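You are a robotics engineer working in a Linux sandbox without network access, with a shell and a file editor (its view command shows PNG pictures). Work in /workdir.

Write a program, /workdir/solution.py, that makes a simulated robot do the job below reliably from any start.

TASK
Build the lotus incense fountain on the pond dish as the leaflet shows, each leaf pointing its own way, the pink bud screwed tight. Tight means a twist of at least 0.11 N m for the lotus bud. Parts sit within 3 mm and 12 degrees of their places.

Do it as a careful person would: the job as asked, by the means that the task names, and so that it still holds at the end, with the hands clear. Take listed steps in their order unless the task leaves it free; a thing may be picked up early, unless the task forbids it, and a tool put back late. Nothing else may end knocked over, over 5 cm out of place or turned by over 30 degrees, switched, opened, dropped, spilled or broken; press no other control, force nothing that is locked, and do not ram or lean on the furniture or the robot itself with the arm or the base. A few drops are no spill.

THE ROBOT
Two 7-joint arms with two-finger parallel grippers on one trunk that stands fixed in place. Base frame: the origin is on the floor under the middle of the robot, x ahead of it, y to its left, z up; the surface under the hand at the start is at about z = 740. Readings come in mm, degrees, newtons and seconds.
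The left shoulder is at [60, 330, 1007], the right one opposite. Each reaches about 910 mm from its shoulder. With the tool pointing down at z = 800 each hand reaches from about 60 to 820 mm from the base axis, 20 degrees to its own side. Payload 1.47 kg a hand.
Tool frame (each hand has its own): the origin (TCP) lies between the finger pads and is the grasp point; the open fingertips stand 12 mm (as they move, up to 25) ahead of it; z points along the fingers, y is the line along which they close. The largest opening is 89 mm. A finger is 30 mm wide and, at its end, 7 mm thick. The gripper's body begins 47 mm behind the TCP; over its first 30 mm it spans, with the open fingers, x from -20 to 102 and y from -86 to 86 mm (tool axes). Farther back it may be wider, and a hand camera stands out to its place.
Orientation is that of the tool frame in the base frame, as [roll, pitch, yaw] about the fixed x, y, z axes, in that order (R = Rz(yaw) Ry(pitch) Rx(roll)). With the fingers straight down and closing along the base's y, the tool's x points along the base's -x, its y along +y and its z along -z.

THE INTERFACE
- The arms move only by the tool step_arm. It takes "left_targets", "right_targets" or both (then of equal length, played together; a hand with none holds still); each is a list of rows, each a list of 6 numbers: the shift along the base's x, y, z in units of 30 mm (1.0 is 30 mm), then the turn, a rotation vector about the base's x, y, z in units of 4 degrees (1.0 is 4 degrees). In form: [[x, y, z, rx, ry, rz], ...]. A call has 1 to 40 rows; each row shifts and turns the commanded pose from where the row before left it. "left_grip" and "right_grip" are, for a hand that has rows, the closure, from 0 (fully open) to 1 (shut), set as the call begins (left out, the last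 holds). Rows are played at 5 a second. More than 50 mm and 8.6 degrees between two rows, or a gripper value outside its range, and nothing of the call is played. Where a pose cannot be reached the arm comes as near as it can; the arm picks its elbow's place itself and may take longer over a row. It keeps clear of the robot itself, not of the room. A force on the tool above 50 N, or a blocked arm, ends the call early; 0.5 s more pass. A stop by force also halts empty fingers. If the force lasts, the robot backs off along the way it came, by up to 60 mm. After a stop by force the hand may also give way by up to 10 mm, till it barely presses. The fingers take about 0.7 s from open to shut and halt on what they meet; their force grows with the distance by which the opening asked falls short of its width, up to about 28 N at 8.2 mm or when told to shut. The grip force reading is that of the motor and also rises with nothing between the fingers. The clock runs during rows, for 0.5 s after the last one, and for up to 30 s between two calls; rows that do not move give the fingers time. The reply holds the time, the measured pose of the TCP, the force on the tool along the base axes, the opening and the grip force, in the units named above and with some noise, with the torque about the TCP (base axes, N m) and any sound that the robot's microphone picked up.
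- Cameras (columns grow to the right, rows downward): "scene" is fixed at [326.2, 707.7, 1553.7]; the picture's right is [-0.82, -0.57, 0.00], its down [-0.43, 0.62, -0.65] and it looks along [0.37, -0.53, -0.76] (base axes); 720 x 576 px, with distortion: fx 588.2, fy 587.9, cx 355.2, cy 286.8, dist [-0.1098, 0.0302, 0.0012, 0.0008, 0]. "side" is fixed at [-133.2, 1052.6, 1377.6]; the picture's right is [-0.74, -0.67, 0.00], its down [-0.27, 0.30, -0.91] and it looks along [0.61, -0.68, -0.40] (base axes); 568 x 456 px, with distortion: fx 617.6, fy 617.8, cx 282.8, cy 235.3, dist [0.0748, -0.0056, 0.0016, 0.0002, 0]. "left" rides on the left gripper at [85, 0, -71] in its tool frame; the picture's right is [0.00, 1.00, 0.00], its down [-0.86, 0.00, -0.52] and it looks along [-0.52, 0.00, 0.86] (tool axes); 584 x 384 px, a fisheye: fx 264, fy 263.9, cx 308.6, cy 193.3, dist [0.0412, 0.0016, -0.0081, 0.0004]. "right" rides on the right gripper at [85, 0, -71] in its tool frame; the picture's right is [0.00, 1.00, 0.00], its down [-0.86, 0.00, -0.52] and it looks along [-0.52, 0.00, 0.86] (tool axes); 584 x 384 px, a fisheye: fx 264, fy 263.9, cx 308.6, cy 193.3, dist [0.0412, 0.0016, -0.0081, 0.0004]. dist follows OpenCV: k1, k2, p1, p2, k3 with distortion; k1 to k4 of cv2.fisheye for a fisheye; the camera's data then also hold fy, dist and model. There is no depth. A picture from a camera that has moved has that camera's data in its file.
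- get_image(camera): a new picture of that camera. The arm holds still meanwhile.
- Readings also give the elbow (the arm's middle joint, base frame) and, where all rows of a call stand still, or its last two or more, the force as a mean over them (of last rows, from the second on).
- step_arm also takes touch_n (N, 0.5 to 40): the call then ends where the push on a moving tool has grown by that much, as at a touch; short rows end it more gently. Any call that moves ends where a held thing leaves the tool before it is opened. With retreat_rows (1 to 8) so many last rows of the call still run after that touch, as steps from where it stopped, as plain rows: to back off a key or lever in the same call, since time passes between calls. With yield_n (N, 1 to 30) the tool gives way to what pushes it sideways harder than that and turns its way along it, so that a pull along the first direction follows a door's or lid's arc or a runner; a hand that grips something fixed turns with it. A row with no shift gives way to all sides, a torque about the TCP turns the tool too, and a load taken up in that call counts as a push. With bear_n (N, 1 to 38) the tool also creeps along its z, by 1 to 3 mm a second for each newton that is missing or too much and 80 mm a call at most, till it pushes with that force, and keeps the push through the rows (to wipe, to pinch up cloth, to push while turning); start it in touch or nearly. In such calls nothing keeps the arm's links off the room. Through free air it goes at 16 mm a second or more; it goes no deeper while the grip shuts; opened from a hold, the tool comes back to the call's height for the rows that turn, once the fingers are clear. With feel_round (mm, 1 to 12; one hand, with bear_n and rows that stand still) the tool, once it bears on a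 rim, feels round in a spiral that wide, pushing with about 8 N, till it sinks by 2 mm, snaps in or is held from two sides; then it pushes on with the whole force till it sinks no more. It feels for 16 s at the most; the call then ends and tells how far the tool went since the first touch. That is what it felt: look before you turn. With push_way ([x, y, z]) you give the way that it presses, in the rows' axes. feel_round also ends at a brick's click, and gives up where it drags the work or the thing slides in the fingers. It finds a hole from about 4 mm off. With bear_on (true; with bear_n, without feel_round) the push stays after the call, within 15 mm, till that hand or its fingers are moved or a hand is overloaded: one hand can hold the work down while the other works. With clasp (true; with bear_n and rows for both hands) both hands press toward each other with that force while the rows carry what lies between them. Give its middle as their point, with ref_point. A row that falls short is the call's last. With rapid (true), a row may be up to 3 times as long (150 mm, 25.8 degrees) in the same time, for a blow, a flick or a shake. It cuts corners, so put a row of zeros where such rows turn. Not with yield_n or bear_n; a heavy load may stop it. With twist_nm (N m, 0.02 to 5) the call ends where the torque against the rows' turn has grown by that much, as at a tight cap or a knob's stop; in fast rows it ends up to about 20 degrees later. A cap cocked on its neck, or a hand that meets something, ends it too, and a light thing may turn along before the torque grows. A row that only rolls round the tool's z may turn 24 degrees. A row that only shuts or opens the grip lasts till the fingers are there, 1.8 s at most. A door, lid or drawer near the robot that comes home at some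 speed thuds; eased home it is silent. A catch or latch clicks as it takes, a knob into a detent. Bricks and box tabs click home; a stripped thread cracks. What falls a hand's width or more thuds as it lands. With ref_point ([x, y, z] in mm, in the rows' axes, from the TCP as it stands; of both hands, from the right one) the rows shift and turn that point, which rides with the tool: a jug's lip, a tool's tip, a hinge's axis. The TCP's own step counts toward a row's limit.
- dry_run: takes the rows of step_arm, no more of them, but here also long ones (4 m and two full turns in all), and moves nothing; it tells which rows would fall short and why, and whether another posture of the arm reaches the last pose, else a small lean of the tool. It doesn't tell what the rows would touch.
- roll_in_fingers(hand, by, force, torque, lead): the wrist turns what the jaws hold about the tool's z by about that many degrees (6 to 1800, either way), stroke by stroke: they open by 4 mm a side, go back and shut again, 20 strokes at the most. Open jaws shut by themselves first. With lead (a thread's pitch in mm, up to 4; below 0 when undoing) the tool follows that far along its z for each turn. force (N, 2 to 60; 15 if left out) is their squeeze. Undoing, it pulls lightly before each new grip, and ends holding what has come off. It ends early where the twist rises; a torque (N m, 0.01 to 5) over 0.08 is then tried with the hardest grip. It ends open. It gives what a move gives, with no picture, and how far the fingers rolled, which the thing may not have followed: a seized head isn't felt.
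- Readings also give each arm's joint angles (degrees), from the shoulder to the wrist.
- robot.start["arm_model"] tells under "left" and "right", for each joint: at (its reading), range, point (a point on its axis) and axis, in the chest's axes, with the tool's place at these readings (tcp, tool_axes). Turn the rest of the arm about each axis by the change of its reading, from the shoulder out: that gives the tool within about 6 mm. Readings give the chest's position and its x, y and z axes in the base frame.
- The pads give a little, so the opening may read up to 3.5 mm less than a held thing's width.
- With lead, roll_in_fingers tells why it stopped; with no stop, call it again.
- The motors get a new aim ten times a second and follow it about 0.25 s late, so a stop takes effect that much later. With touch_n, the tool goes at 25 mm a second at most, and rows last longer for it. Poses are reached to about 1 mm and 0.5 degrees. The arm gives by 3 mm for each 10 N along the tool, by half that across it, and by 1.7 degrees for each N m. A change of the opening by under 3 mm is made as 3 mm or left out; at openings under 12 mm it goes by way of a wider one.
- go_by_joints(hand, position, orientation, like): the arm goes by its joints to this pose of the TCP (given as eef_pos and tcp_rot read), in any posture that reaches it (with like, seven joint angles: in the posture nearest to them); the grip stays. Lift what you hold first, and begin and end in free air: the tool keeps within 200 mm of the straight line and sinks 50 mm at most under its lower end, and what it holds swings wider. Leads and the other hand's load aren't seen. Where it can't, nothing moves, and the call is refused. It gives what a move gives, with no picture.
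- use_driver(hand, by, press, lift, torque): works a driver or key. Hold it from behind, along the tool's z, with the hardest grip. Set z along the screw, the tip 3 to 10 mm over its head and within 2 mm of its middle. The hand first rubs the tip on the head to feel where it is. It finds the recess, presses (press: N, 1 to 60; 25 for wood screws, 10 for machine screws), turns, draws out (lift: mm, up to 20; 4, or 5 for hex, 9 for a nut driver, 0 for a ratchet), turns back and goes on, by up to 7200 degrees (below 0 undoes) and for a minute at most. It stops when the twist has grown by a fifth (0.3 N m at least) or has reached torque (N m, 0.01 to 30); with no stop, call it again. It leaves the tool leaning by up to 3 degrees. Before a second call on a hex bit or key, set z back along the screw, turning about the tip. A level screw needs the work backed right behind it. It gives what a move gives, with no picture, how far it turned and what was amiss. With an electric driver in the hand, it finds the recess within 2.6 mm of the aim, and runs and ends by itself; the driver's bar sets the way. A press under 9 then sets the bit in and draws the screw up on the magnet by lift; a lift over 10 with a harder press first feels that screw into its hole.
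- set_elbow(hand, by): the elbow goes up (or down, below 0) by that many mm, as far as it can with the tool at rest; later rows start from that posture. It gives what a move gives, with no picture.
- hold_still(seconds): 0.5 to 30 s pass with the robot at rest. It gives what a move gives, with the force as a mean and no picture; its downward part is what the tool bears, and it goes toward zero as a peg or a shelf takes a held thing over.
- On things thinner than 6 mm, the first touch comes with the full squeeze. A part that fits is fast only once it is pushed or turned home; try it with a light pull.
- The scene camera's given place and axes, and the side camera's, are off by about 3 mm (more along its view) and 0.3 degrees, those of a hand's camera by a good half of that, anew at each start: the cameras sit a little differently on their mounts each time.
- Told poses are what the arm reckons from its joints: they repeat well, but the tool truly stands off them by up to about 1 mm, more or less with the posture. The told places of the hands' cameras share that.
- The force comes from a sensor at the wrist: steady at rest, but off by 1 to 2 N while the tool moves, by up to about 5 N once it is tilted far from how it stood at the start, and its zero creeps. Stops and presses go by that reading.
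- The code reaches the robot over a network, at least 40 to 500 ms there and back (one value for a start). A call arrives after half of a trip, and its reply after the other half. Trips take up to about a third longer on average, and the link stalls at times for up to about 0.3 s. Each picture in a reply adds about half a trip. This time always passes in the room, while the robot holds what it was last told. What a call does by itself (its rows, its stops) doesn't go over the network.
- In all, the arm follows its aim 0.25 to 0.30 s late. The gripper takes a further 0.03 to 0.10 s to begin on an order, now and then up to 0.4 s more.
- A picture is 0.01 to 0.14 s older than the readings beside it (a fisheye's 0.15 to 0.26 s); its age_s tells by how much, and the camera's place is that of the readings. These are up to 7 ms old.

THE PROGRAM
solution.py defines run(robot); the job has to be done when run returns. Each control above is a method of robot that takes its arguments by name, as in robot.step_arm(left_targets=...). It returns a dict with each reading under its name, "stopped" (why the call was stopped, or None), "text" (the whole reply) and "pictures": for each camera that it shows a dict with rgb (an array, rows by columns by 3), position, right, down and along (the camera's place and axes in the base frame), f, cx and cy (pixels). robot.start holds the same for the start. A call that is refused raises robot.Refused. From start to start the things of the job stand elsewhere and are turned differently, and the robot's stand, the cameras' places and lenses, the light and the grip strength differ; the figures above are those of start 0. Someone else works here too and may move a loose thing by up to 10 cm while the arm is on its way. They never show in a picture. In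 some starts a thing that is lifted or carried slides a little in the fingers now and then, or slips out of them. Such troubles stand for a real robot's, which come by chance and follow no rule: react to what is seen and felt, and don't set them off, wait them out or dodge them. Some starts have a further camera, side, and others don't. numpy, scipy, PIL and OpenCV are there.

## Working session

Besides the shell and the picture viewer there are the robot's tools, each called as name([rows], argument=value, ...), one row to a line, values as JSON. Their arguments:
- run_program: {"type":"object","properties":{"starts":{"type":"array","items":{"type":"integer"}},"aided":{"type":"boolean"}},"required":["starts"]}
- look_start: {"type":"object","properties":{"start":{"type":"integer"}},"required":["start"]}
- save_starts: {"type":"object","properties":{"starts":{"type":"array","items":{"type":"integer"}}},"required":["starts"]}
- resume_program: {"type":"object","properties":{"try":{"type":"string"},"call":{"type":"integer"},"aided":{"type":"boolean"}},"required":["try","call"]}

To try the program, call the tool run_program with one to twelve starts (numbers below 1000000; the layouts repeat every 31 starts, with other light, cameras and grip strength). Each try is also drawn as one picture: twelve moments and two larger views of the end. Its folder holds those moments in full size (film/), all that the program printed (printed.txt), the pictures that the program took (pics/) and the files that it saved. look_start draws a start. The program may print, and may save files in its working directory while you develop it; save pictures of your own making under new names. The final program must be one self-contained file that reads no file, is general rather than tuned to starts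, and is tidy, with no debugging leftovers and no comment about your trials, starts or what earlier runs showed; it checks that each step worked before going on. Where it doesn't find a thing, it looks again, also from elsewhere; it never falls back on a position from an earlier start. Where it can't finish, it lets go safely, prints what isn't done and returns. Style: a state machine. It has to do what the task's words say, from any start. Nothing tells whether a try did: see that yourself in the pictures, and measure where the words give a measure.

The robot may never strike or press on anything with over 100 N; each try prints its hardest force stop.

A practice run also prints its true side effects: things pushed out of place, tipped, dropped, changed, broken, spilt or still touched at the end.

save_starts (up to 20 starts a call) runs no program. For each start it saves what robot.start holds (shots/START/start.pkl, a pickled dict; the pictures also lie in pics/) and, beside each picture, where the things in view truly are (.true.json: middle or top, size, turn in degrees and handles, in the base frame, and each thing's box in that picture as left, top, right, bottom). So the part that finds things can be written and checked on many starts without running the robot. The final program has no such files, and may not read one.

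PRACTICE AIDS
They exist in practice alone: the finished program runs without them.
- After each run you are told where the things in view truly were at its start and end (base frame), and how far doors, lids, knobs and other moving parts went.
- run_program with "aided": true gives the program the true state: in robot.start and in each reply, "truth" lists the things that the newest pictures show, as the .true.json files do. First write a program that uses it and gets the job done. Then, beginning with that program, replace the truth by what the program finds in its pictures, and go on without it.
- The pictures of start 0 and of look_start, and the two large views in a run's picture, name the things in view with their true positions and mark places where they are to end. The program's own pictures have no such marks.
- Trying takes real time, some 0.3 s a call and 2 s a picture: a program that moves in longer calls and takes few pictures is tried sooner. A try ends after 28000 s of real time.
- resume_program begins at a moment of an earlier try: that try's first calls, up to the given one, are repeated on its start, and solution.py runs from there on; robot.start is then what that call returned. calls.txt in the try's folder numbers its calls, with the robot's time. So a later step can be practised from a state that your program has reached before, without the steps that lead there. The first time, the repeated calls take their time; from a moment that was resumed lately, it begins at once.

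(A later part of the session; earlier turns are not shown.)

run_program(starts=[3,5,8,11], aided=true)

```text
start 3: the program ran to its end; ended at 605 s after 293 calls; force stops 0; side effects: lotus bud is still touched; picture: runs/012_start3/film.png
truly, at the start (base frame, mm): pond frog middle [588.0, -309.0, 762.0], turned -35.0 degrees; red bead middle [404.0, -216.0, 748.0], turned -67.0 degrees; green lotus leaf middle [430.0, 13.0, 753.0], turned 62.0 degrees; black bead middle [637.0, 30.0, 748.0], turned -90.0 degrees; yellow lotus leaf middle [694.0, -424.0, 753.0], turned -136.0 degrees; blue bead middle [530.0, -4.0, 748.0], turned 23.0 degrees; white lotus leaf middle [589.0, 282.0, 753.0], turned 81.0 degrees; lotus bud middle [550.0, 66.0, 754.0], turned -141.0 degrees; pond dish middle [610.0, -130.0, 828.0], turned -90.0 degrees
truly, at the end (base frame, mm): pond frog middle [564.0, -159.0, 778.0], turned -91.0 degrees; green lotus leaf middle [611.0, -98.0, 800.0], turned 90.0 degrees; black bead middle [610.0, -130.0, 823.0], turned -69.0 degrees; yellow lotus leaf middle [637.0, -130.0, 844.0], turned 0.0 degrees; blue bead middle [610.0, -130.0, 867.0], turned 50.0 degrees; white lotus leaf middle [610.0, -153.0, 889.0], turned -90.0 degrees; lotus bud middle [610.0, -130.0, 934.0], turned 80.0 degrees; pond dish middle [610.0, -130.0, 828.0], turned -90.0 degrees; leaflet middle [835.0, -110.0, 873.0], turned -89.0 degrees
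GRASP: the bud has moved
GRASP: the bud has moved
Not done: the bud is not in its place.

start 5: the program ran to its end; ended at 563 s after 270 calls; force stops 0; side effects: lotus bud is still touched; picture: runs/012_start5/film.png
truly, at the start (base frame, mm): pond frog middle [715.0, -62.0, 762.0], turned -30.0 degrees; red bead middle [648.0, -267.0, 748.0], turned -107.0 degrees; green lotus leaf middle [493.0, 65.0, 753.0], turned -90.0 degrees; black bead middle [668.0, 200.0, 748.0], turned -25.0 degrees; yellow lotus leaf middle [683.0, -169.0, 753.0], turned 135.0 degrees; blue bead middle [810.0, -302.0, 748.0], turned 91.0 degrees; white lotus leaf middle [719.0, 385.0, 753.0], turned 109.0 degrees; lotus bud middle [503.0, 411.0, 754.0], turned 103.0 degrees
truly, at the end (base frame, mm): pond frog middle [664.0, 42.0, 778.0], turned -92.0 degrees; red bead middle [710.0, 71.0, 779.0], turned -128.0 degrees; green lotus leaf middle [711.0, 103.0, 800.0], turned 90.0 degrees; black bead middle [711.0, 70.0, 823.0], turned -19.0 degrees; yellow lotus leaf middle [737.0, 71.0, 844.0], turned 0.0 degrees; blue bead middle [710.0, 71.0, 867.0], turned 120.0 degrees; white lotus leaf middle [711.0, 48.0, 888.0], turned -90.0 degrees; lotus bud middle [710.0, 70.0, 927.0], turned 90.0 degrees; pond dish middle [710.0, 70.0, 828.0], turned -90.0 degrees; leaflet middle [945.0, 89.0, 873.0], turned -95.0 degrees
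Not done: the bud is not in its place.

start 8: the program ran to its end; ended at 455 s after 227 calls; force stops 0; side effects: mould wide was pushed out of place; picture: runs/012_start8/film.png
truly, at the start (base frame, mm): pond frog middle [414.0, -177.0, 762.0], turned 157.0 degrees; red bead middle [634.0, -151.0, 748.0], turned -14.0 degrees; green lotus leaf middle [620.0, 265.0, 753.0], turned 130.0 degrees; black bead middle [622.0, 421.0, 748.0], turned 87.0 degrees; yellow lotus leaf middle [451.0, -71.0, 753.0], turned 101.0 degrees; blue bead middle [854.0, -147.0, 748.0], turned 47.0 degrees; white lotus leaf middle [443.0, 217.0, 753.0], turned 82.0 degrees; lotus bud middle [535.0, 381.0, 754.0], turned 67.0 degrees; pond dish middle [610.0, 70.0, 828.0], turned -90.0 degrees
truly, at the end (base frame, mm): pond frog middle [563.0, 41.0, 778.0], turned -91.0 degrees; red bead middle [610.0, 70.0, 779.0], turned -72.0 degrees; green lotus leaf middle [610.0, 102.0, 800.0], turned 90.0 degrees; black bead middle [610.0, 70.0, 823.0], turned 15.0 degrees; yellow lotus leaf middle [637.0, 71.0, 844.0], turned 0.0 degrees; blue bead middle [854.0, -147.0, 748.0], turned 47.0 degrees; white lotus leaf middle [411.0, 190.0, 754.0], turned 70.0 degrees; lotus bud middle [445.0, 226.0, 754.0], turned -129.0 degrees; blue hoop middle [424.0, 84.0, 746.0], turned -150.0 degrees; pond dish middle [610.0, 70.0, 828.0], turned -90.0 degrees
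INSPECT: the blue bead is not where it was sighted
INSPECT: no camera gets near enough
INSPECT: no camera gets near enough
INSPECT: no camera gets near enough
Not done: the blue bead is not in its place.
Not done: the white leaf is not in its place.
Not done: the bud is not in its place.

start 11: the program ran to its end; ended at 624 s after 278 calls; force stops 0; side effects: lotus bud is still touched; picture: runs/012_start11/film.png
truly, at the start (base frame, mm): pond frog middle [566.0, -173.0, 762.0], turned 12.0 degrees; red bead middle [699.0, -219.0, 748.0], turned -11.0 degrees; green lotus leaf middle [623.0, 255.0, 753.0], turned 127.0 degrees; black bead middle [487.0, 78.0, 748.0], turned -65.0 degrees; yellow lotus leaf middle [606.0, -356.0, 753.0], turned 49.0 degrees; blue bead middle [688.0, -153.0, 748.0], turned -30.0 degrees; white lotus leaf middle [757.0, 266.0, 753.0], turned 102.0 degrees; lotus bud middle [480.0, 264.0, 754.0], turned 9.0 degrees; mould collar middle [760.0, 540.0, 754.0], turned -90.0 degrees; pond dish middle [710.0, 20.0, 828.0], turned -90.0 degrees; blue hoop middle [645.0, 645.0, 746.0], turned -90.0 degrees
truly, at the end (base frame, mm): pond frog middle [663.0, -10.0, 778.0], turned -90.0 degrees; red bead middle [710.0, 21.0, 779.0], turned -51.0 degrees; green lotus leaf middle [710.0, 53.0, 800.0], turned 89.0 degrees; black bead middle [710.0, 20.0, 823.0], turned -138.0 degrees; yellow lotus leaf middle [737.0, 20.0, 844.0], turned 0.0 degrees; blue bead middle [710.0, 20.0, 867.0], turned -13.0 degrees; white lotus leaf middle [710.0, -2.0, 888.0], turned -90.0 degrees; lotus bud middle [710.0, 18.0, 936.0], turned 90.0 degrees; pond dish middle [710.0, 20.0, 828.0], turned -90.0 degrees; leaflet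 middle [984.0, 20.0, 873.0], turned -90.0 degrees
solution.py:1047: UserWarning: Gimbal lock detected. Setting third angle to zero since it is not possible to uniquely determine all angles.
  if any(arm.swing(pose, posture) for pose, posture in ways[attempt]):
Not done: the bud is not in its place.
```

```bash
cd /workdir && ls && ls src dev runs && wc -l src/*.py dev/*.py && cat mk.sh lg.sh
```

```text
__pycache__
dev
lg.sh
mk.sh
pics
runs
shots
solution.py
src
start0
tmp
dev:
arm.py
ba.py
ba_bud.py
ba_dish.py
ba_frog.py
ba_leaf.py
ba_tip.py
base.py
dish.json
e1.py
e2.py
e3.py
e4.py
e5.py
ed.py
kin.py
lib.py
look1.py
t1.py
t_plan.py
t_rec.py
trace.py
viz.py
x1.py

runs:
003_start0
004_start0
005_start4
006_start4
007_start23
007_start4
007_start7
008_start3
008_start4
009_start4
010_start4
011_start3
011_start4
011_start5
011_start8
012_start11
012_start3
012_start5
012_start8

src:
00_head.py
05_const.py
10_geom.py
20_view.py
25_hues.py
40_kin.py
44_shapes.py
46_parts.py
50_room.py
60_arm.py
70_bench.py
80_task.py
    12 src/00_head.py
     6 src/05_const.py
    91 src/10_geom.py
   202 src/20_view.py
    59 src/25_hues.py
   112 src/40_kin.py
   130 src/44_shapes.py
    95 src/46_parts.py
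   165 src/50_room.py
    98 src/60_arm.py
   171 src/70_bench.py
   220 src/80_task.py
    41 dev/arm.py
    46 dev/ba.py
    36 dev/ba_bud.py
    25 dev/ba_dish.py
    26 dev/ba_frog.py
    35 dev/ba_leaf.py
    19 dev/ba_tip.py
    41 dev/base.py
    13 dev/e1.py
    27 dev/e2.py
    42 dev/e3.py
    24 dev/e4.py
    42 dev/e5.py
    10 dev/ed.py
    36 dev/kin.py
    45 dev/lib.py
    13 dev/look1.py
    11 dev/t1.py
    24 dev/t_plan.py
    19 dev/t_rec.py
   103 dev/trace.py
    40 dev/viz.py
    12 dev/x1.py
  2091 total
#!/bin/bash
cd /workdir; cat src/*.py dev/trace.py "$@" > solution.py; python -m py_compile solution.py
#!/bin/bash
sed -E 's/ +(left|right) joints allow.*//' /workdir/runs/$1_start$2/log.txt | cut -c1-${3:-170}
```

```bash
cd /workdir && cat src/00_head.py src/05_const.py src/10_geom.py src/20_view.py src/25_hues.py
```

```text
"""Builds the lotus incense fountain on its pond dish."""
import math
import time
from collections import namedtuple
from contextlib import suppress
from enum import Enum

import cv2
import numpy as np
from scipy.ndimage import gaussian_filter1d, maximum_filter1d
from scipy.spatial.transform import Rotation

TABLE = 740.0
SETTLING_TIME = 0.5
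HOVER = 70.0
SPARE_GAP = 18.0


# ---------------------------------------------------------------- geometry

X, Y, Z = np.eye(3)
TOOL_DOWN = np.diag([-1.0, 1.0, -1.0])


def unit(v):
    v = np.asarray(v, float)
    return v / (np.linalg.norm(v, axis=-1, keepdims=True) + 1e-12)


def norm(v):
    return np.linalg.norm(v, axis=-1)


def wrap(degrees):
    return (degrees + 180.0) % 360.0 - 180.0


def bearing(v):
    return math.degrees(math.atan2(v[1], v[0]))


def angle_between(a, b):
    return math.degrees(math.acos(np.clip(unit(a) @ unit(b), -1.0, 1.0)))


def turn(vector):
    """Rotation matrix of a rotation vector in degrees."""
    return Rotation.from_rotvec(vector, degrees=True).as_matrix()


def turn_vector(matrix):
    return Rotation.from_matrix(matrix).as_rotvec(degrees=True)


def turn_onto(a, b):
    """The shortest rotation that takes direction a to direction b."""
    return turn(unit(np.cross(a, b)) * angle_between(a, b))


def attitude(heading, lean):
    """Tool axes with the camera facing `heading`; a positive lean lowers the camera."""
    return turn(Z * heading) @ turn(-Y * lean) @ TOOL_DOWN


def circle(radius, z=0.0, count=48, centre=(0.0, 0.0)):
    a = np.arange(count) * 2 * np.pi / count
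    return np.c_[centre[0] + radius * np.cos(a), centre[1] + radius * np.sin(a), np.full(count, z)]


def ramp(value, zero, one):
    return np.clip((value - zero) / (one - zero), 0.0, 1.0)


class Pose:
    """A rigid transform; `a @ b` chains two, `a(points)` maps points."""

    def __init__(self, p=(0.0, 0.0, 0.0), R=np.eye(3)):
        self.p, self.R = np.array(p, float), np.array(R, float)

    def __call__(self, points):
        return np.asarray(points, float) @ self.R.T + self.p

    def __matmul__(self, other):
        return Pose(self(other.p), self.R @ other.R)

    @staticmethod
    def upright(p, yaw=0.0):
        return Pose(p, turn(Z * yaw))

    @property
    def inverse(self):
        return Pose(-self.R.T @ self.p, self.R.T)

    @property
    def axis(self):
        return self.R[:, 2]

    @property
    def yaw(self):
        return bearing(self.R[:, 0])

    def shifted(self, by):
        return Pose(self.p + by, self.R)

    def turned(self, vector, about):
        R = turn(vector)
        return Pose(R @ (self.p - about) + about, R @ self.R)


# ---------------------------------------------------------------- pictures

def log_colour(rgb):
    """Log red/green, log blue/green and log brightness."""
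    c = np.log(np.maximum(rgb, 0.0) + 6.0)
    return np.stack([c[..., 0] - c[..., 1], c[..., 2] - c[..., 1], c.mean(-1)], -1)


class View:
    """One picture with its lens and its camera's pose; colours are read relative to the table's."""

    def __init__(self, picture, wood=None):
        self.rgb = np.asarray(picture["rgb"], np.float32)
        self.focal = np.array([picture["f"], picture.get("fy", picture["f"])], float)
        self.centre = np.array([picture["cx"], picture["cy"]], float)
        self.dist = np.array(picture.get("dist", np.zeros(5)), float)
        self.fisheye = picture.get("model") == "fisheye"
        u, _, vt = np.linalg.svd(np.array([picture[k] for k in ("right", "down", "along")], float).T)
        self.camera = Pose(picture["position"], u @ vt)
        self.tool = self.gap = None
        self.wood = self.table_colour() if wood is None else wood

    def table_colour(self):
        grid = np.mgrid[380:720:12, -350:350:12, TABLE:TABLE + 1].reshape(3, -1).T
        uv = self.project(grid)
        return np.median(log_colour(self.sample(uv[self.shows(uv)])), axis=0)

    def project(self, points):
        q = (np.asarray(points, float) - self.camera.p) @ self.camera.R
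        k = self.dist
        if self.fisheye:
            r = np.hypot(q[..., 0], q[..., 1]) + 1e-9
            t = np.minimum(np.arctan2(r, q[..., 2]), 1.6)
            s = t * t
            flat = q[..., :2] * (t * (1 + s * (k[0] + s * (k[1] + s * (k[2] + s * k[3])))) / r)[..., None]
        else:
            a, b = np.moveaxis(np.clip(q[..., :2] / np.maximum(q[..., 2:], 1.0), -1.2, 1.2), -1, 0)
            s = a * a + b * b
            gain = 1 + s * (k[0] + s * (k[1] + s * k[4]))
            flat = np.stack([a * gain + 2 * k[2] * a * b + k[3] * (s + 2 * a * a),
                             b * gain + 2 * k[3] * a * b + k[2] * (s + 2 * b * b)], -1)
        return flat * self.focal + self.centre

    def sample(self, uv, image=None):
        image = self.rgb if image is None else image
        grid = np.asarray(uv, np.float32).reshape(len(uv), -1, 2)
        values = cv2.remap(image, grid, None, cv2.INTER_LINEAR, borderMode=cv2.BORDER_REPLICATE)
        return values.reshape(uv.shape[:-1] + image.shape[2:])

    def colours(self, uv):
        return log_colour(self.sample(uv)) - self.wood

    def shows(self, uv):
        rows, columns = self.rgb.shape[:2]
        inside = (uv > 2).all(-1) & (uv[..., 0] < columns - 3) & (uv[..., 1] < rows - 3)
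        if self.fisheye:
            inside &= (norm((uv - self.centre) / self.focal) < 1.05) & (uv[..., 1] < 0.9 * rows)
        return inside

    def hull(self, points):
        """Outline of a convex solid in the picture: corner indices and their pixels."""
        uv = self.project(points)
        corners = cv2.convexHull(uv.astype(np.float32), returnPoints=False)[:, 0]
        return corners, uv[corners]

    def covers(self, points, uv, margin=2.0):
        """Which pixels lie within the outline of the convex solid spanned by the points."""
        _, outline = self.hull(points)
        side = np.roll(outline, -1, 0) - outline
        outward = unit(np.c_[side[:, 1], -side[:, 0]])
        return (uv @ outward.T - (outline * outward).sum(1)).max(-1) < margin

    def sees(self, points, past_fingers=True):
        """Which points are in the picture and not hidden by the camera's own fingers."""
        uv = self.project(points)
        seen = self.shows(uv)
        if past_fingers and self.tool is not None:
            for block in link_blocks(self.gap):
                seen &= ~self.covers(self.tool(block), uv)
            eye = self.tool.inverse(self.camera.p)
            ray = self.tool.inverse(points) - eye + 1e-9
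            tip, inner = fingertip(self.gap), self.gap / 2
            for side in (-1, 1):
                a = ((-16, side * (inner - 0.7), tip - 40) - eye) / ray
                b = ((16, side * (inner + 11), tip + 1) - eye) / ray
                seen &= np.minimum(a, b).max(-1) > np.minimum(np.maximum(a, b).min(-1), 1)
        return seen


# ---------------------------------------------------------------- fitting shapes to edges

Edges = namedtuple("Edges", "points normals hue")
Fit = namedtuple("Fit", "pose x support")


def support_of(fit):
    return fit.support


def solid_edges(view, pose, cloud, hue, spacing=2.5):
    """Points of a convex solid, in its own frame, that lie on its outline in the picture."""
    corners, uv = view.hull(pose(cloud))
    side = np.roll(uv, -1, 0) - uv
    run = np.r_[0, np.cumsum(norm(side))]
    count = int(np.clip(run[-1] / spacing, 12, 160))
    at = (np.arange(count) + 0.5) * run[-1] / count
    i = np.searchsorted(run, at) - 1
    share = ((at - run[i]) / norm(side[i]))[:, None]
    points = cloud[corners[i]] * (1 - share) + cloud[np.roll(corners, -1)[i]] * share
    return Edges(points, unit(np.c_[side[i, 1], -side[i, 0]]), hue)


def curve_edges(view, pose, points, outward, hue, rounding=0.0):
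    """Edge along a row of points; `rounding` is the radius with which the edge is rounded."""
    sight = unit(points - pose.inverse(view.camera.p))
    across = unit(np.cross(np.gradient(points, axis=0), sight))
    across *= np.sign((across * outward).sum(1))[:, None]
    points = points + rounding * across
    return Edges(points, unit(view.project(pose(points + 0.1 * across)) - view.project(pose(points))), hue)


def keep(edges, which):
    return Edges(edges.points[which], edges.normals[which], edges.hue)


def edge_strength(view, uv, edges, offsets):
    """How much each place along the normals looks like the border of a patch of that hue."""
    rgb = view.sample(uv[:, None] + edges.normals[:, None] * offsets[:, None])
    slope = gaussian_filter1d(rgb, 1.6, axis=1, order=1, mode="nearest")
    colour = log_colour(gaussian_filter1d(rgb, 1.6, axis=1, mode="nearest")) - view.wood
    grey = slope.mean(-1, keepdims=True)
    strength = norm(grey + 2.5 * (slope - grey))
    likeness = np.ones_like(strength)
    if edges.hue is not None:
        share = np.pad(edges.hue(*np.moveaxis(colour, -1, 0)), ((0, 0), (4, 4)), mode="edge")
        likeness = (0.15 + 0.85 * share[:, :-8]) * (1.0 - 0.7 * share[:, 8:])
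    return strength, likeness


def edge_peaks(strength, offsets):
    """Local maxima of the strength, and their places to a fraction of a pixel."""
    before, here, after = strength[:, :-2], strength[:, 1:-1], strength[:, 2:]
    is_peak = (here > before) & (here >= after)
    is_peak &= here > 0.5 * maximum_filter1d(strength, 13, axis=1)[:, 1:-1]
    shift = np.clip(0.5 * (after - before) / np.maximum(2 * here - before - after, 1e-6), -0.5, 0.5)
    places = offsets[1:-1] + shift * (offsets[1] - offsets[0])
    return np.pad(is_peak, ((0, 0), (1, 1))), np.pad(places, ((0, 0), (1, 1)))


def fit_shape(views, place, shape, spread, reaches=(12, 5, 3), past_fingers=True):
    """Finds the parameters x for which `shape`, put at `place(x, view)`, matches the pictures.

    `spread` is the expected size of each parameter. The support is the share of the outline
    that has an edge within a pixel or so.
    """
    spread = np.asarray(spread, float)
    x = np.zeros(len(spread))
    trials = np.random.default_rng(0).normal(size=(1500, len(x))) * np.linspace(0, 1.4, 1500)[:, None]
    support = 0.0
    for reach in reaches:
        offsets = np.arange(-reach - 2, reach + 2.1, 0.5)
        slopes, scores, peaks, places = [], [], [], []
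        for view in views:
            pose = place(x * spread, view)
            nudged = [place((x + 0.01 * e) * spread, view) for e in np.eye(len(x))]
            for edges in shape(view, pose):
                edges = keep(edges, view.sees(pose(edges.points), past_fingers))
                if len(edges.points) == 0:
                    continue
                uv = view.project(pose(edges.points))
                moved = np.stack([view.project(p(edges.points)) - uv for p in nudged], 1)
                strength, likeness = edge_strength(view, uv, edges, offsets)
                is_peak, place_of_peak = edge_peaks(strength, offsets)
                slopes.append(100 * (moved * edges.normals[:, None]).sum(-1))
                scores.append(likeness * strength ** 2 / (strength ** 2 + 25.0))
                peaks.append(is_peak)
                places.append(place_of_peak)
        if sum(map(len, slopes)) < 10:
            return Fit(place(x * spread, views[0]), x * spread, 0.0)
        slopes, scores, peaks, places = map(np.concatenate, (slopes, scores, peaks, places))
        rows = np.arange(len(slopes))
        step = np.zeros(len(x))
        if reach > 6:
            blurred = maximum_filter1d(scores, 5, axis=1)
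            blurred[:, [0, -1]] = 0.0
            for scale in (1.0, 0.35):
                tried = step + scale * trials
                columns = np.clip(np.rint((tried @ slopes.T - offsets[0]) * 2), 0, len(offsets) - 1)
                merit = blurred[rows, columns.astype(int)].mean(1) - 0.004 * ((x + tried) ** 2).sum(1)
                step = tried[merit.argmax()]
        for width in (2.5, 1.8, 1.3, 1.0) if reach > 3 else (1.2, 0.9, 0.7, 0.7):
            miss = places - (slopes @ step)[:, None]
            votes = peaks * scores * np.exp(-0.5 * (miss / width) ** 2)
            best = votes.argmax(1)
            weight = votes[rows, best]
            step = np.linalg.solve(slopes.T * weight @ slopes + 0.5 * np.eye(len(x)),
                                   slopes.T @ (weight * places[rows, best]) - 0.5 * x)
        x = x + step
        support = float(np.mean((np.abs(miss[rows, best]) < 1.3) & ((peaks * scores)[rows, best] > 0.16)))
    return Fit(place(x * spread, views[0]), x * spread, support)


# ---------------------------------------------------------------- colours
# Each takes log red/green, log blue/green and log brightness relative to the table top.

def wooden(a, b, light):
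    return ramp(np.abs(a), 0.11, 0.07) * ramp(np.abs(b + 0.04), 0.2, 0.14) * ramp(light, -1.3, -1.0)


def dark(a, b, light):
    return ramp(light, -0.3, -0.7)


def red(a, b, light):
    return ramp(a, 0.18, 0.42) * ramp(b, -0.35, -0.15) * ramp(light, 0.15, -0.15)


def black(a, b, light):
    return ramp(light, -0.2, -0.6) * ramp(np.abs(a + 0.08), 0.3, 0.17) * ramp(np.abs(b - 0.2), 0.3, 0.17)


def blue(a, b, light):
    return ramp(b, 0.38, 0.58) * ramp(a + b, -0.15, 0.05)


def green(a, b, light):
    return ramp(a, -0.22, -0.42) * ramp(b, 0.2, 0.0)


def lime(a, b, light):
    return ramp(a, -0.1, -0.24) * ramp(a, -0.6, -0.47) * ramp(b, -0.05, -0.25)


def yellow(a, b, light):
    return ramp(b, -0.25, -0.6) * ramp(np.abs(a - 0.14), 0.33, 0.2)


def white(a, b, light):
    return ramp(np.abs(b - 0.31), 0.2, 0.1) * ramp(np.abs(a + 0.14), 0.13, 0.07) * ramp(light, -0.45, 0.0)


def pink(a, b, light):
    return ramp(a, -0.06, 0.08) * ramp(b, 0.12, 0.26) * ramp(light - 0.5 * a, -0.6, -0.35)


def teal(a, b, light):
    return ramp(a, -0.25, -0.5) * ramp(b, 0.08, 0.2) * ramp(a + b, 0.05, -0.15)


def brass(a, b, light):
    return ramp(b, -0.1, -0.4) * ramp(a, -0.3, -0.1)


def pink_or_lime(a, b, light):
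    return np.maximum(pink(a, b, light), ramp(a, -0.1, -0.24) * ramp(b, 0.1, -0.1))


def not_teal(a, b, light):
    return 1.0 - teal(a, b, light)
```

```bash
cd /workdir && cat src/40_kin.py src/44_shapes.py src/46_parts.py
```

```text
# ---------------------------------------------------------------- the robot's body

FULL_GAP = 89.0
LINK_RADIUS = 62.0
CAMERA = Pose((85.3, -0.2, -70.76), turn(-Y * 31.13) @ turn(Z * 90))


def fingertip(gap):
    """How far the fingertips stand ahead of the TCP at this opening."""
    return math.sqrt(55.0 ** 2 - (gap / 2 - 8.9) ** 2) - 30.5


def knuckle(gap):
    """The outermost point (y, z) of a finger's linkage."""
    return 56 + 0.35 * gap, fingertip(gap) - 62 - 0.2 * gap


def link_blocks(gap):
    """Corners, in the tool frame, of two convex blocks that hold the fingers' linkages."""
    tip, inner = fingertip(gap), gap / 2
    outline = [(inner + 2, tip - 38), (inner + 20, tip - 34), knuckle(gap), (50, -85), (13, -60)]
    return [np.array([(x, side * y, z) for x in (-15.0, 15.0) for y, z in outline]) for side in (-1, 1)]


def lattice(low, high, spacing=13.0):
    """Points on the surface of a box."""
    axes = [np.linspace(a, b, int(math.ceil(abs(b - a) / spacing)) + 1) for a, b in zip(low, high)]
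    points = np.stack(np.meshgrid(*axes, indexing="ij"), -1).reshape(-1, 3)
    return points[(np.isclose(points, low) | np.isclose(points, high)).any(1)]


def hand_points(gap):
    """Points on the surface of the hand and its camera, in the tool frame."""
    tip, inner = fingertip(gap), gap / 2
    link = np.linspace((0, inner + 18, tip - 36), (0, *knuckle(gap)), 6)
    finger = np.vstack([lattice((-14.5, inner, tip - 12), (14.5, inner + 7, tip - 0.7), 8),
                        lattice((-15, inner, tip - 38), (15, inner + 12, tip - 12)),
                        link - 9 * X, link + 9 * X])
    return np.vstack([finger, finger * (1, -1, 1),
                      lattice((-26, -52, -90), (26, 52, -50)), lattice((-36, -50, -160), (36, 50, -100), 16),
                      lattice((-54, -16, -117), (-40, 16, -80)), np.linspace((45, 0, -115), (78, 0, -95), 4),
                      CAMERA(lattice((-14, -14, -26), (14, 14, 0)))])


class Chain:
    """Kinematics of one arm, for many poses at once; angles in degrees."""

    def __init__(self, start, side):
        model = start["arm_model"][side]
        chest = Pose(start["chest position"], np.array(start["chest axes"], float).T)
        self.zero = np.array(model["at"], float)
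        self.low, self.high = np.array(model["range"], float).T
        self.points, self.axes = chest(model["point"]), unit(np.array(model["axis"]) @ chest.R.T)
        self.tool = chest @ Pose(model["tcp"], np.array(model["tool_axes"], float).T)
        self.shoulder = self.points[0]

    def forward(self, q):
        """Tool positions, tool axes, and each joint's point and axis."""
        R, shift = np.tile(np.eye(3), (len(q), 1, 1)), np.zeros((len(q), 3))
        points, axes = [], []
        for point, axis, angle in zip(self.points, self.axes, np.radians(q - self.zero).T):
            points.append(R @ point + shift)
            axes.append(R @ axis)
            K = np.cross(np.eye(3), axis)
            R = R @ (np.eye(3) + np.sin(angle)[:, None, None] * K + (1 - np.cos(angle))[:, None, None] * (K @ K))
            shift = points[-1] - R @ point
        return R @ self.tool.p + shift, R @ self.tool.R, np.stack(points, 1), np.stack(axes, 1)

    def first_guess(self, p, R):
        wrist = p - 247 * R[:, :, 2] - self.shoulder
        q = np.tile([0.0, 15, 0, 95, 0, 70, 0], (len(p), 1))
        q[:, 0] = np.degrees(np.arctan2(wrist[:, 1], wrist[:, 0])) * np.sign(self.axes[0, 2])
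        _, now, _, axes = self.forward(q)
        x, z, z_now = R[:, :, 0], R[:, :, 2], now[:, :, 2]
        x = x - (z + z_now) * ((x * z_now).sum(1) / (1 + (z * z_now).sum(1)))[:, None]
        q[:, 6] = np.degrees(np.arctan2((np.cross(now[:, :, 0], x) * axes[:, 6]).sum(1), (now[:, :, 0] * x).sum(1)))
        return q

    def inverse(self, poses):
        """Elbow-up postures for the tool poses, and how awkward each is (infinite if out of reach)."""
        p, R = np.array([t.p for t in poses]), np.array([t.R for t in poses])
        q = self.first_guess(p, R)
        miss = np.ones(len(p))
        for _ in range(25):
            busy = np.flatnonzero(miss > 3e-4)
            if len(busy) == 0:
                break
            at, facing, points, axes = self.forward(q[busy])
            error = np.c_[(p[busy] - at) / 300, Rotation.from_matrix(R[busy] @ facing.transpose(0, 2, 1)).as_rotvec()]
            J = np.concatenate([np.cross(axes, at[:, None] - points) / 300, axes], 2)
            J[:, 2] = 0
            step = np.degrees(J @ np.linalg.solve(J.transpose(0, 2, 1) @ J + 1e-3 * np.eye(6), error[..., None]))[..., 0]
            q[busy] += step * np.minimum(1, 20 / (np.abs(step).max(1, keepdims=True) + 1e-9))
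            q[:, 3], q[:, 6] = np.maximum(q[:, 3], 32), wrap(q[:, 6])
            miss[busy] = norm(error)
        spare = np.minimum(q - self.low, self.high - q).min(1)
        strain = (3 * ramp(q[:, 3], 62, 32) ** 2 + 2 * ramp(q[:, 3], 140, 170) + 2 * ramp(spare, 45, 15)
                  + 2 * ramp(np.abs(q[:, 4]), 55, 130) + ramp(q[:, 5], 15, -10) + ramp(q[:, 5], 110, 150))
        return q, np.where((miss < 2e-3) & (spare > 15), strain, np.inf)

    def links(self, q):
        """Centres of balls of LINK_RADIUS that hold the wrist, the forearm and the elbow."""
        p, R, points, axes = self.forward(q)
        wrist, elbow = points[:, 5], points[:, 3]
        back = axes[:, 4] * np.sign(((elbow - wrist) * axes[:, 4]).sum(1))[:, None]
        housings = [place + side * reach for side in (-1, 1) for place, reach in
                    ((elbow, 75 * axes[:, 3]), (wrist + 30 * back, 35 * axes[:, 5]))]
        return np.stack([p - 205 * R[:, :, 2], p - 255 * R[:, :, 2], *housings]
                        + [wrist + d * back for d in range(0, 341, 48)], 1)



# ---------------------------------------------------------------- the shapes of the kit
# A part's frame has its origin in the middle of its underside, on the axis of its hole, and z up.

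def finger_shape(view, pose):
    inner, tip = view.gap / 2 + 0.88, fingertip(view.gap) - 0.3
    lines = [((11, inner, tip), (-11, inner, tip), (0, -1, 1), 12),
             ((-16.2, inner, tip - 4), (-16.2, inner, tip - 30), (-1, -1, 0), 14),
             ((14.4, inner + 2, tip - 0.8), (14.4, inner + 5, tip - 0.8), (1, 0, 1), 6),
             ((15, inner + 6.8, tip - 3), (15, inner + 6.8, tip - 9), (1, 1, 0), 6)]
    return [curve_edges(view, pose, np.linspace(a, b, count) * mirror, np.multiply(outward, mirror), dark)
            for a, b, outward, count in lines for mirror in ((1, 1, 1), (1, -1, 1))]


def camera_mount(views):
    """How a hand's camera really sits, from where its pictures show the fingers."""
    def place(x, view):
        return view.camera @ Pose(x[:3], turn(x[3:])).inverse @ view.camera.inverse @ view.tool
    fit = fit_shape(views, place, finger_shape, [1.3, 1.3, 2.5, 0.15, 0.15, 0.15], past_fingers=False)
    return Pose(fit.x[:3], turn(fit.x[3:]))


def lathe(profile, centre=(0.0, 0.0)):
    return np.vstack([circle(radius, z, 64, centre) for radius, z in profile])


def balls(*spheres):
    """Points on spheres (x, y, z, radius), which together span one convex solid."""
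    k = np.arange(150)
    z = 1 - (2 * k + 1) / 150
    surface = np.c_[np.sqrt(1 - z * z) * np.cos(2.39996 * k), np.sqrt(1 - z * z) * np.sin(2.39996 * k), z]
    return np.vstack([np.array(sphere[:3]) + sphere[3] * surface for sphere in spheres])


class Solids:
    """A shape made of convex solids (points, hue), lowest first; calling it gives its outline in a view."""

    def __init__(self, *solids):
        self.solids = solids
        self.points = np.vstack([cloud for cloud, _ in solids])

    def __call__(self, view, pose):
        outline = []
        for i, (cloud, hue) in enumerate(self.solids):
            edges = solid_edges(view, pose, cloud, hue)
            for k, (other, other_hue) in enumerate(self.solids):
                if (k > i or k < i and other_hue is hue) and len(edges.points):
                    edges = keep(edges, ~view.covers(pose(other), view.project(pose(edges.points)), -0.2))
            outline.append(edges)
        return outline


class Leaf:
    """A scalloped blade that points along x, with an upright hub that has a square hole."""

    def __init__(self, radius, middle, hue):
        a = np.linspace(-np.pi, np.pi, 132, endpoint=False) + np.pi / 132
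        r = radius * (1 + 0.236 * np.exp(-(a / 0.3) ** 2) - 0.037 * np.abs(np.sin(5.5 * a)))
        self.rim = np.c_[middle + r * np.cos(a), r * np.sin(a), np.full(132, 6.2)]
        self.outward = unit(self.rim - (middle, 0, 6.2))
        self.hub = lathe([(10.4, 7), (10.4, 26.5), (9.9, 27)])
        self.crown = circle(10.4, 26.7)
        side = np.linspace((3.82, -2.5, 27), (3.82, 2.5, 27), 5)
        self.hole = [side @ turn(Z * angle) for angle in (0, 90, 180, 270)]
        self.hue = hue
        self.points = np.vstack([self.rim, self.hub, circle(0.6 * radius, centre=(middle, 0))])

    def __call__(self, view, pose):
        sight = unit(pose.inverse(view.camera.p) - 27 * Z)
        rim = curve_edges(view, pose, self.rim, self.outward, self.hue, 1.0)
        crown = curve_edges(view, pose, self.crown, self.crown * (1, 1, 0), None)
        hub = solid_edges(view, pose, self.hub, None)
        outline = [keep(rim, ~view.covers(pose(self.hub), view.project(pose(rim.points)))),
                   keep(hub, hub.points[:, 2] > 10), keep(crown, self.crown[:, :2] @ sight[:2] > 1)]
        if sight[2] > 0.5:
            outline += [curve_edges(view, pose, side, side * (1, 1, 0), None) for side in self.hole]
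        return outline


def bead_shape(hue):
    body = Solids((lathe([(10.7, 0), (12.1, 4), (12.3, 8.5), (12.1, 13), (10.7, 16.8)]), hue))

    def outline(view, pose):
        edges = body(view, pose)
        sight = unit(pose.inverse(view.camera.p) - 8.5 * Z)
        if abs(sight[2]) > 0.1:
            end = 16.8 * (sight[2] > 0)
            brim = curve_edges(view, pose, circle(10.7, end, 32), circle(1, 0, 32), None)
            edges.append(keep(brim, brim.points[:, :2] @ sight[:2] > 2))
        return edges
    outline.points = body.points
    return outline


def frog_shape():
    rump, neck, mirror = (-9.7, 0, 31.1, 5.4), (5.3, 0, 37.7, 6.2), (1, -1, 1)
    body = balls(rump, (0, 0, 34.2, 8.4), neck)
    head = balls(neck, (7.8, 4, 43.9, 1.1), (7.8, -4, 43.9, 1.1), (14.4, 0, 42.2, 2.5))
    leg = balls(rump, (-2.7, 11.2, 33.3, 2.5), (-8.4, 9.5, 28, 3.1), (-4.6, 15.8, 26, 1))
    return Solids((lathe([(16.4, 0), (16.4, 24)]), dark), *[(c, lime) for c in (body, head, leg, leg * mirror)])


def bud_shape():
    return Solids((lathe([(10.9, 0), (14.3, 5.4), (14.7, 17.8), (9.6, 30), (1.2, 37.9)]), pink_or_lime))


# The dish's frame lies on the table under the rod; the leaflet's view from above has x up.
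DISH_RADIUS, DISH_FLOOR, DISH_RIM = 91.5, 16.0, 28.0
RING_SEAT = (-46.0, -30.0)
ROD_SHOULDER, ROD_TOP = 160.0, 177.0
BOWL = [Solids((lathe([(89.5, 22.5), (90.4, 24.7), (89.5, 27), (87.3, 27.9)]), teal)),
        Solids((lathe([(22.4, DISH_FLOOR), (22.4, 22)], RING_SEAT), not_teal)),
        Solids((lathe([(14.8, DISH_FLOOR), (13.2, 30)]), not_teal))]
ROD = Solids((np.vstack([lattice((-3.2, -2.4, 130), (3.2, 2.4, 158.5)), lattice((-2.4, -3.2, 130), (2.4, 3.2, 158.5)),
                         circle(2.83, 161)]), brass),
             (lathe([(2.83, ROD_SHOULDER), (2.83, 175.4), (1.95, ROD_TOP)]), brass))


def dish_shape(view, pose):
    outline = [edges for solid in BOWL for edges in solid(view, pose)]
    inward = -circle(1)
    facing = inward @ (pose.inverse(view.camera.p) - (*RING_SEAT, 0)) > 18.8
    for height, visible in ((DISH_FLOOR, facing), (22, ~facing)):
        outline.append(keep(curve_edges(view, pose, circle(18.8, height, 48, RING_SEAT), inward, not_teal), visible))
    return outline


def rod_shape(view, pose):
    return [keep(edges, edges.points[:, 2] > 131) for edges in ROD(view, pose)]


# ---------------------------------------------------------------- the parts, in the leaflet's order

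# `tool` is the tool's pose in the part's frame; a grip that `mounts` leaves room for the rod to pass the hand.
Grip = namedtuple("Grip", "tool centre width mounts cost")
AZIMUTHS = [Pose.upright((0, 0, 0), yaw) for yaw in range(0, 360, 10)]


def pinch(R, width, height, across, depth, mounts=True, cost=0.0):
    """Holds the axis' point at `height` between the pads, `across` toward the camera, `depth` from the tips."""
    return Grip(Pose(height * Z - R @ (across, 0, fingertip(width) - depth), R), height * Z, width, mounts, cost)


def end_grips(length):
    return [pinch(turn(X * roll) @ TOOL_DOWN, length, length / 2, across, 6, False, 2)
            for roll in (-90, 90) for across in (-7, 7)]


def bead_grips(near_top):
    return [pinch(attitude(0, 38), 24.5, 8.5, 9.8, 2.8), pinch(attitude(0, 0), 24.5, 8.5, 0, 5, near_top, 1),
            pinch(attitude(0, 45), 24.5, 8.5, -3, 2, True, 3),
            *[pinch(attitude(0, lean), 24.5, 8.5, 0, 7, False, 1) for lean in (-90, 90)], *end_grips(17)]


def leaf_grips(near_top):
    return [pinch(attitude(0, 38), 20.8, 20, 8, 6.3), pinch(attitude(0, 18), 20.8, 20, 5, 7, near_top, 0.5),
            pinch(attitude(0, 0), 20.8, 20, 0, 9, near_top, 0.5), pinch(attitude(0, -30), 20.8, 20, -7, 6, near_top, 1.5)]


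def frog_grips():
    return [pinch(attitude(0, lean), 32.8, 19, across, depth, True, abs(lean - 10) / 60)
            for lean, across, depth in ((0, 0, 6), (18, 7, 4), (38, 10, 4), (-18, -7, 4), (-38, -10, 4))]


def bud_grips():
    leans = ((0, 0, 7.5, 0), (30, 7, 6, 0.3), (38, -4, 5, 0), (50, -3, 5, 0.3), (65, -3, 5, 0.8), (78, -2, 6, 1.2),
             (90, -2, 7, 1.5), (-50, 3, 5, 0.5), (-65, 3, 5, 0.8), (-78, 2, 6, 1.2), (-90, 2, 7, 1.5))
    return ([pinch(attitude(0, lean), 29.2, 11.5, across, depth, True, cost) for lean, across, depth, cost in leans]
            + [pinch(attitude(0, lean), 29.2, 12, lean / 20, 5, False, 1) for lean in (-130, -112, 112, 130, 145)]
            + end_grips(38))


class Part:
    """A part of the kit: how it looks, lies and is gripped, where it belongs, and where it was last seen."""

    def __init__(self, name, shape, hue, patch, seat, yaw, grips, rolls=()):
        self.name, self.shape, self.hue, self.grips = name, shape, hue, grips
        self.middle, self.radius = np.array(patch[:3], float), patch[3]
        self.keyed = yaw is not None
        self.seat = Pose.upright(seat, yaw or 0.0)
        self.on_rod = not self.seat.p[:2].any()
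        self.rise = ROD_TOP + 25 - seat[2] if self.on_rod else HOVER
        self.height = shape.points[:, 2].max()
        self.rests = [np.eye(3)] + [turn(Y * 90) @ turn(Z * roll) for roll in rolls]
        self.place, self.missing_from = None, []

    def poses_at(self, place, step, first=0):
        """The ways in which the part can rest at this place, turned in steps of so many degrees."""
        axes = [turn(Z * yaw) @ R for R in self.rests
                for yaw in (range(first, 360, step) if self.keyed or R[2, 2] < 0.5 else [0])]
        return [Pose(place - (*R[:2] @ self.middle, (self.shape.points @ R[2]).min()), R) for R in axes]


def kit():
    def bead(name, hue, level):
        return Part(name, bead_shape(hue), hue, (0, 0, 9, 12), (0, 0, level), None, bead_grips(level > 115), [0])

    def leaf(name, hue, radius, middle, level, yaw):
        return Part(name, Leaf(radius, middle, hue), hue, (middle, 0, 8, radius), (0, 0, level), yaw,
                    leaf_grips(level > 115))

    return [Part("frog", frog_shape(), lime, (0, 0, 33, 12), (*RING_SEAT, DISH_FLOOR), 180, frog_grips()),
            bead("red bead", red, 30), leaf("green leaf", green, 48.45, 26.06, 47, 90),
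            bead("black bead", black, 74), leaf("yellow leaf", yellow, 40.43, 21.74, 91, 0),
            bead("blue bead", blue, 118), leaf("white leaf", white, 33.0, 17.91, 135, -90),
            Part("bud", bud_shape(), pink, (0, 0, 17, 14), (0, 0, 162), None, bud_grips(), [0])]


def sliding(pose, pivot=(0, 0, 0)):
    """Placement for fit_shape: a shift, and a turn about the upright through the pivot."""
    return lambda x, view: pose.turned(Z * x[3], pose(pivot)).shifted(x[:3])


def recognise(views, part, place):
    """The best fit of the part, lying in any way, near the place."""
    fits = []
    for first in (0, 10):
        rough = [fit_shape(views, sliding(guess, part.middle), part.shape, (2.5, 2.5, 0.5, 8), (10,))
                 for guess in part.poses_at(place, 20, first)]
        fits += [fit_shape(views, sliding(fit.pose, part.middle), part.shape, (1.5, 1.5, 0.5, 4))
                 for fit in sorted(rough, key=support_of)[-3:]]
        best = max(fits, key=support_of)
        place = np.r_[best.pose(part.middle)[:2], place[2]]
    return best
```

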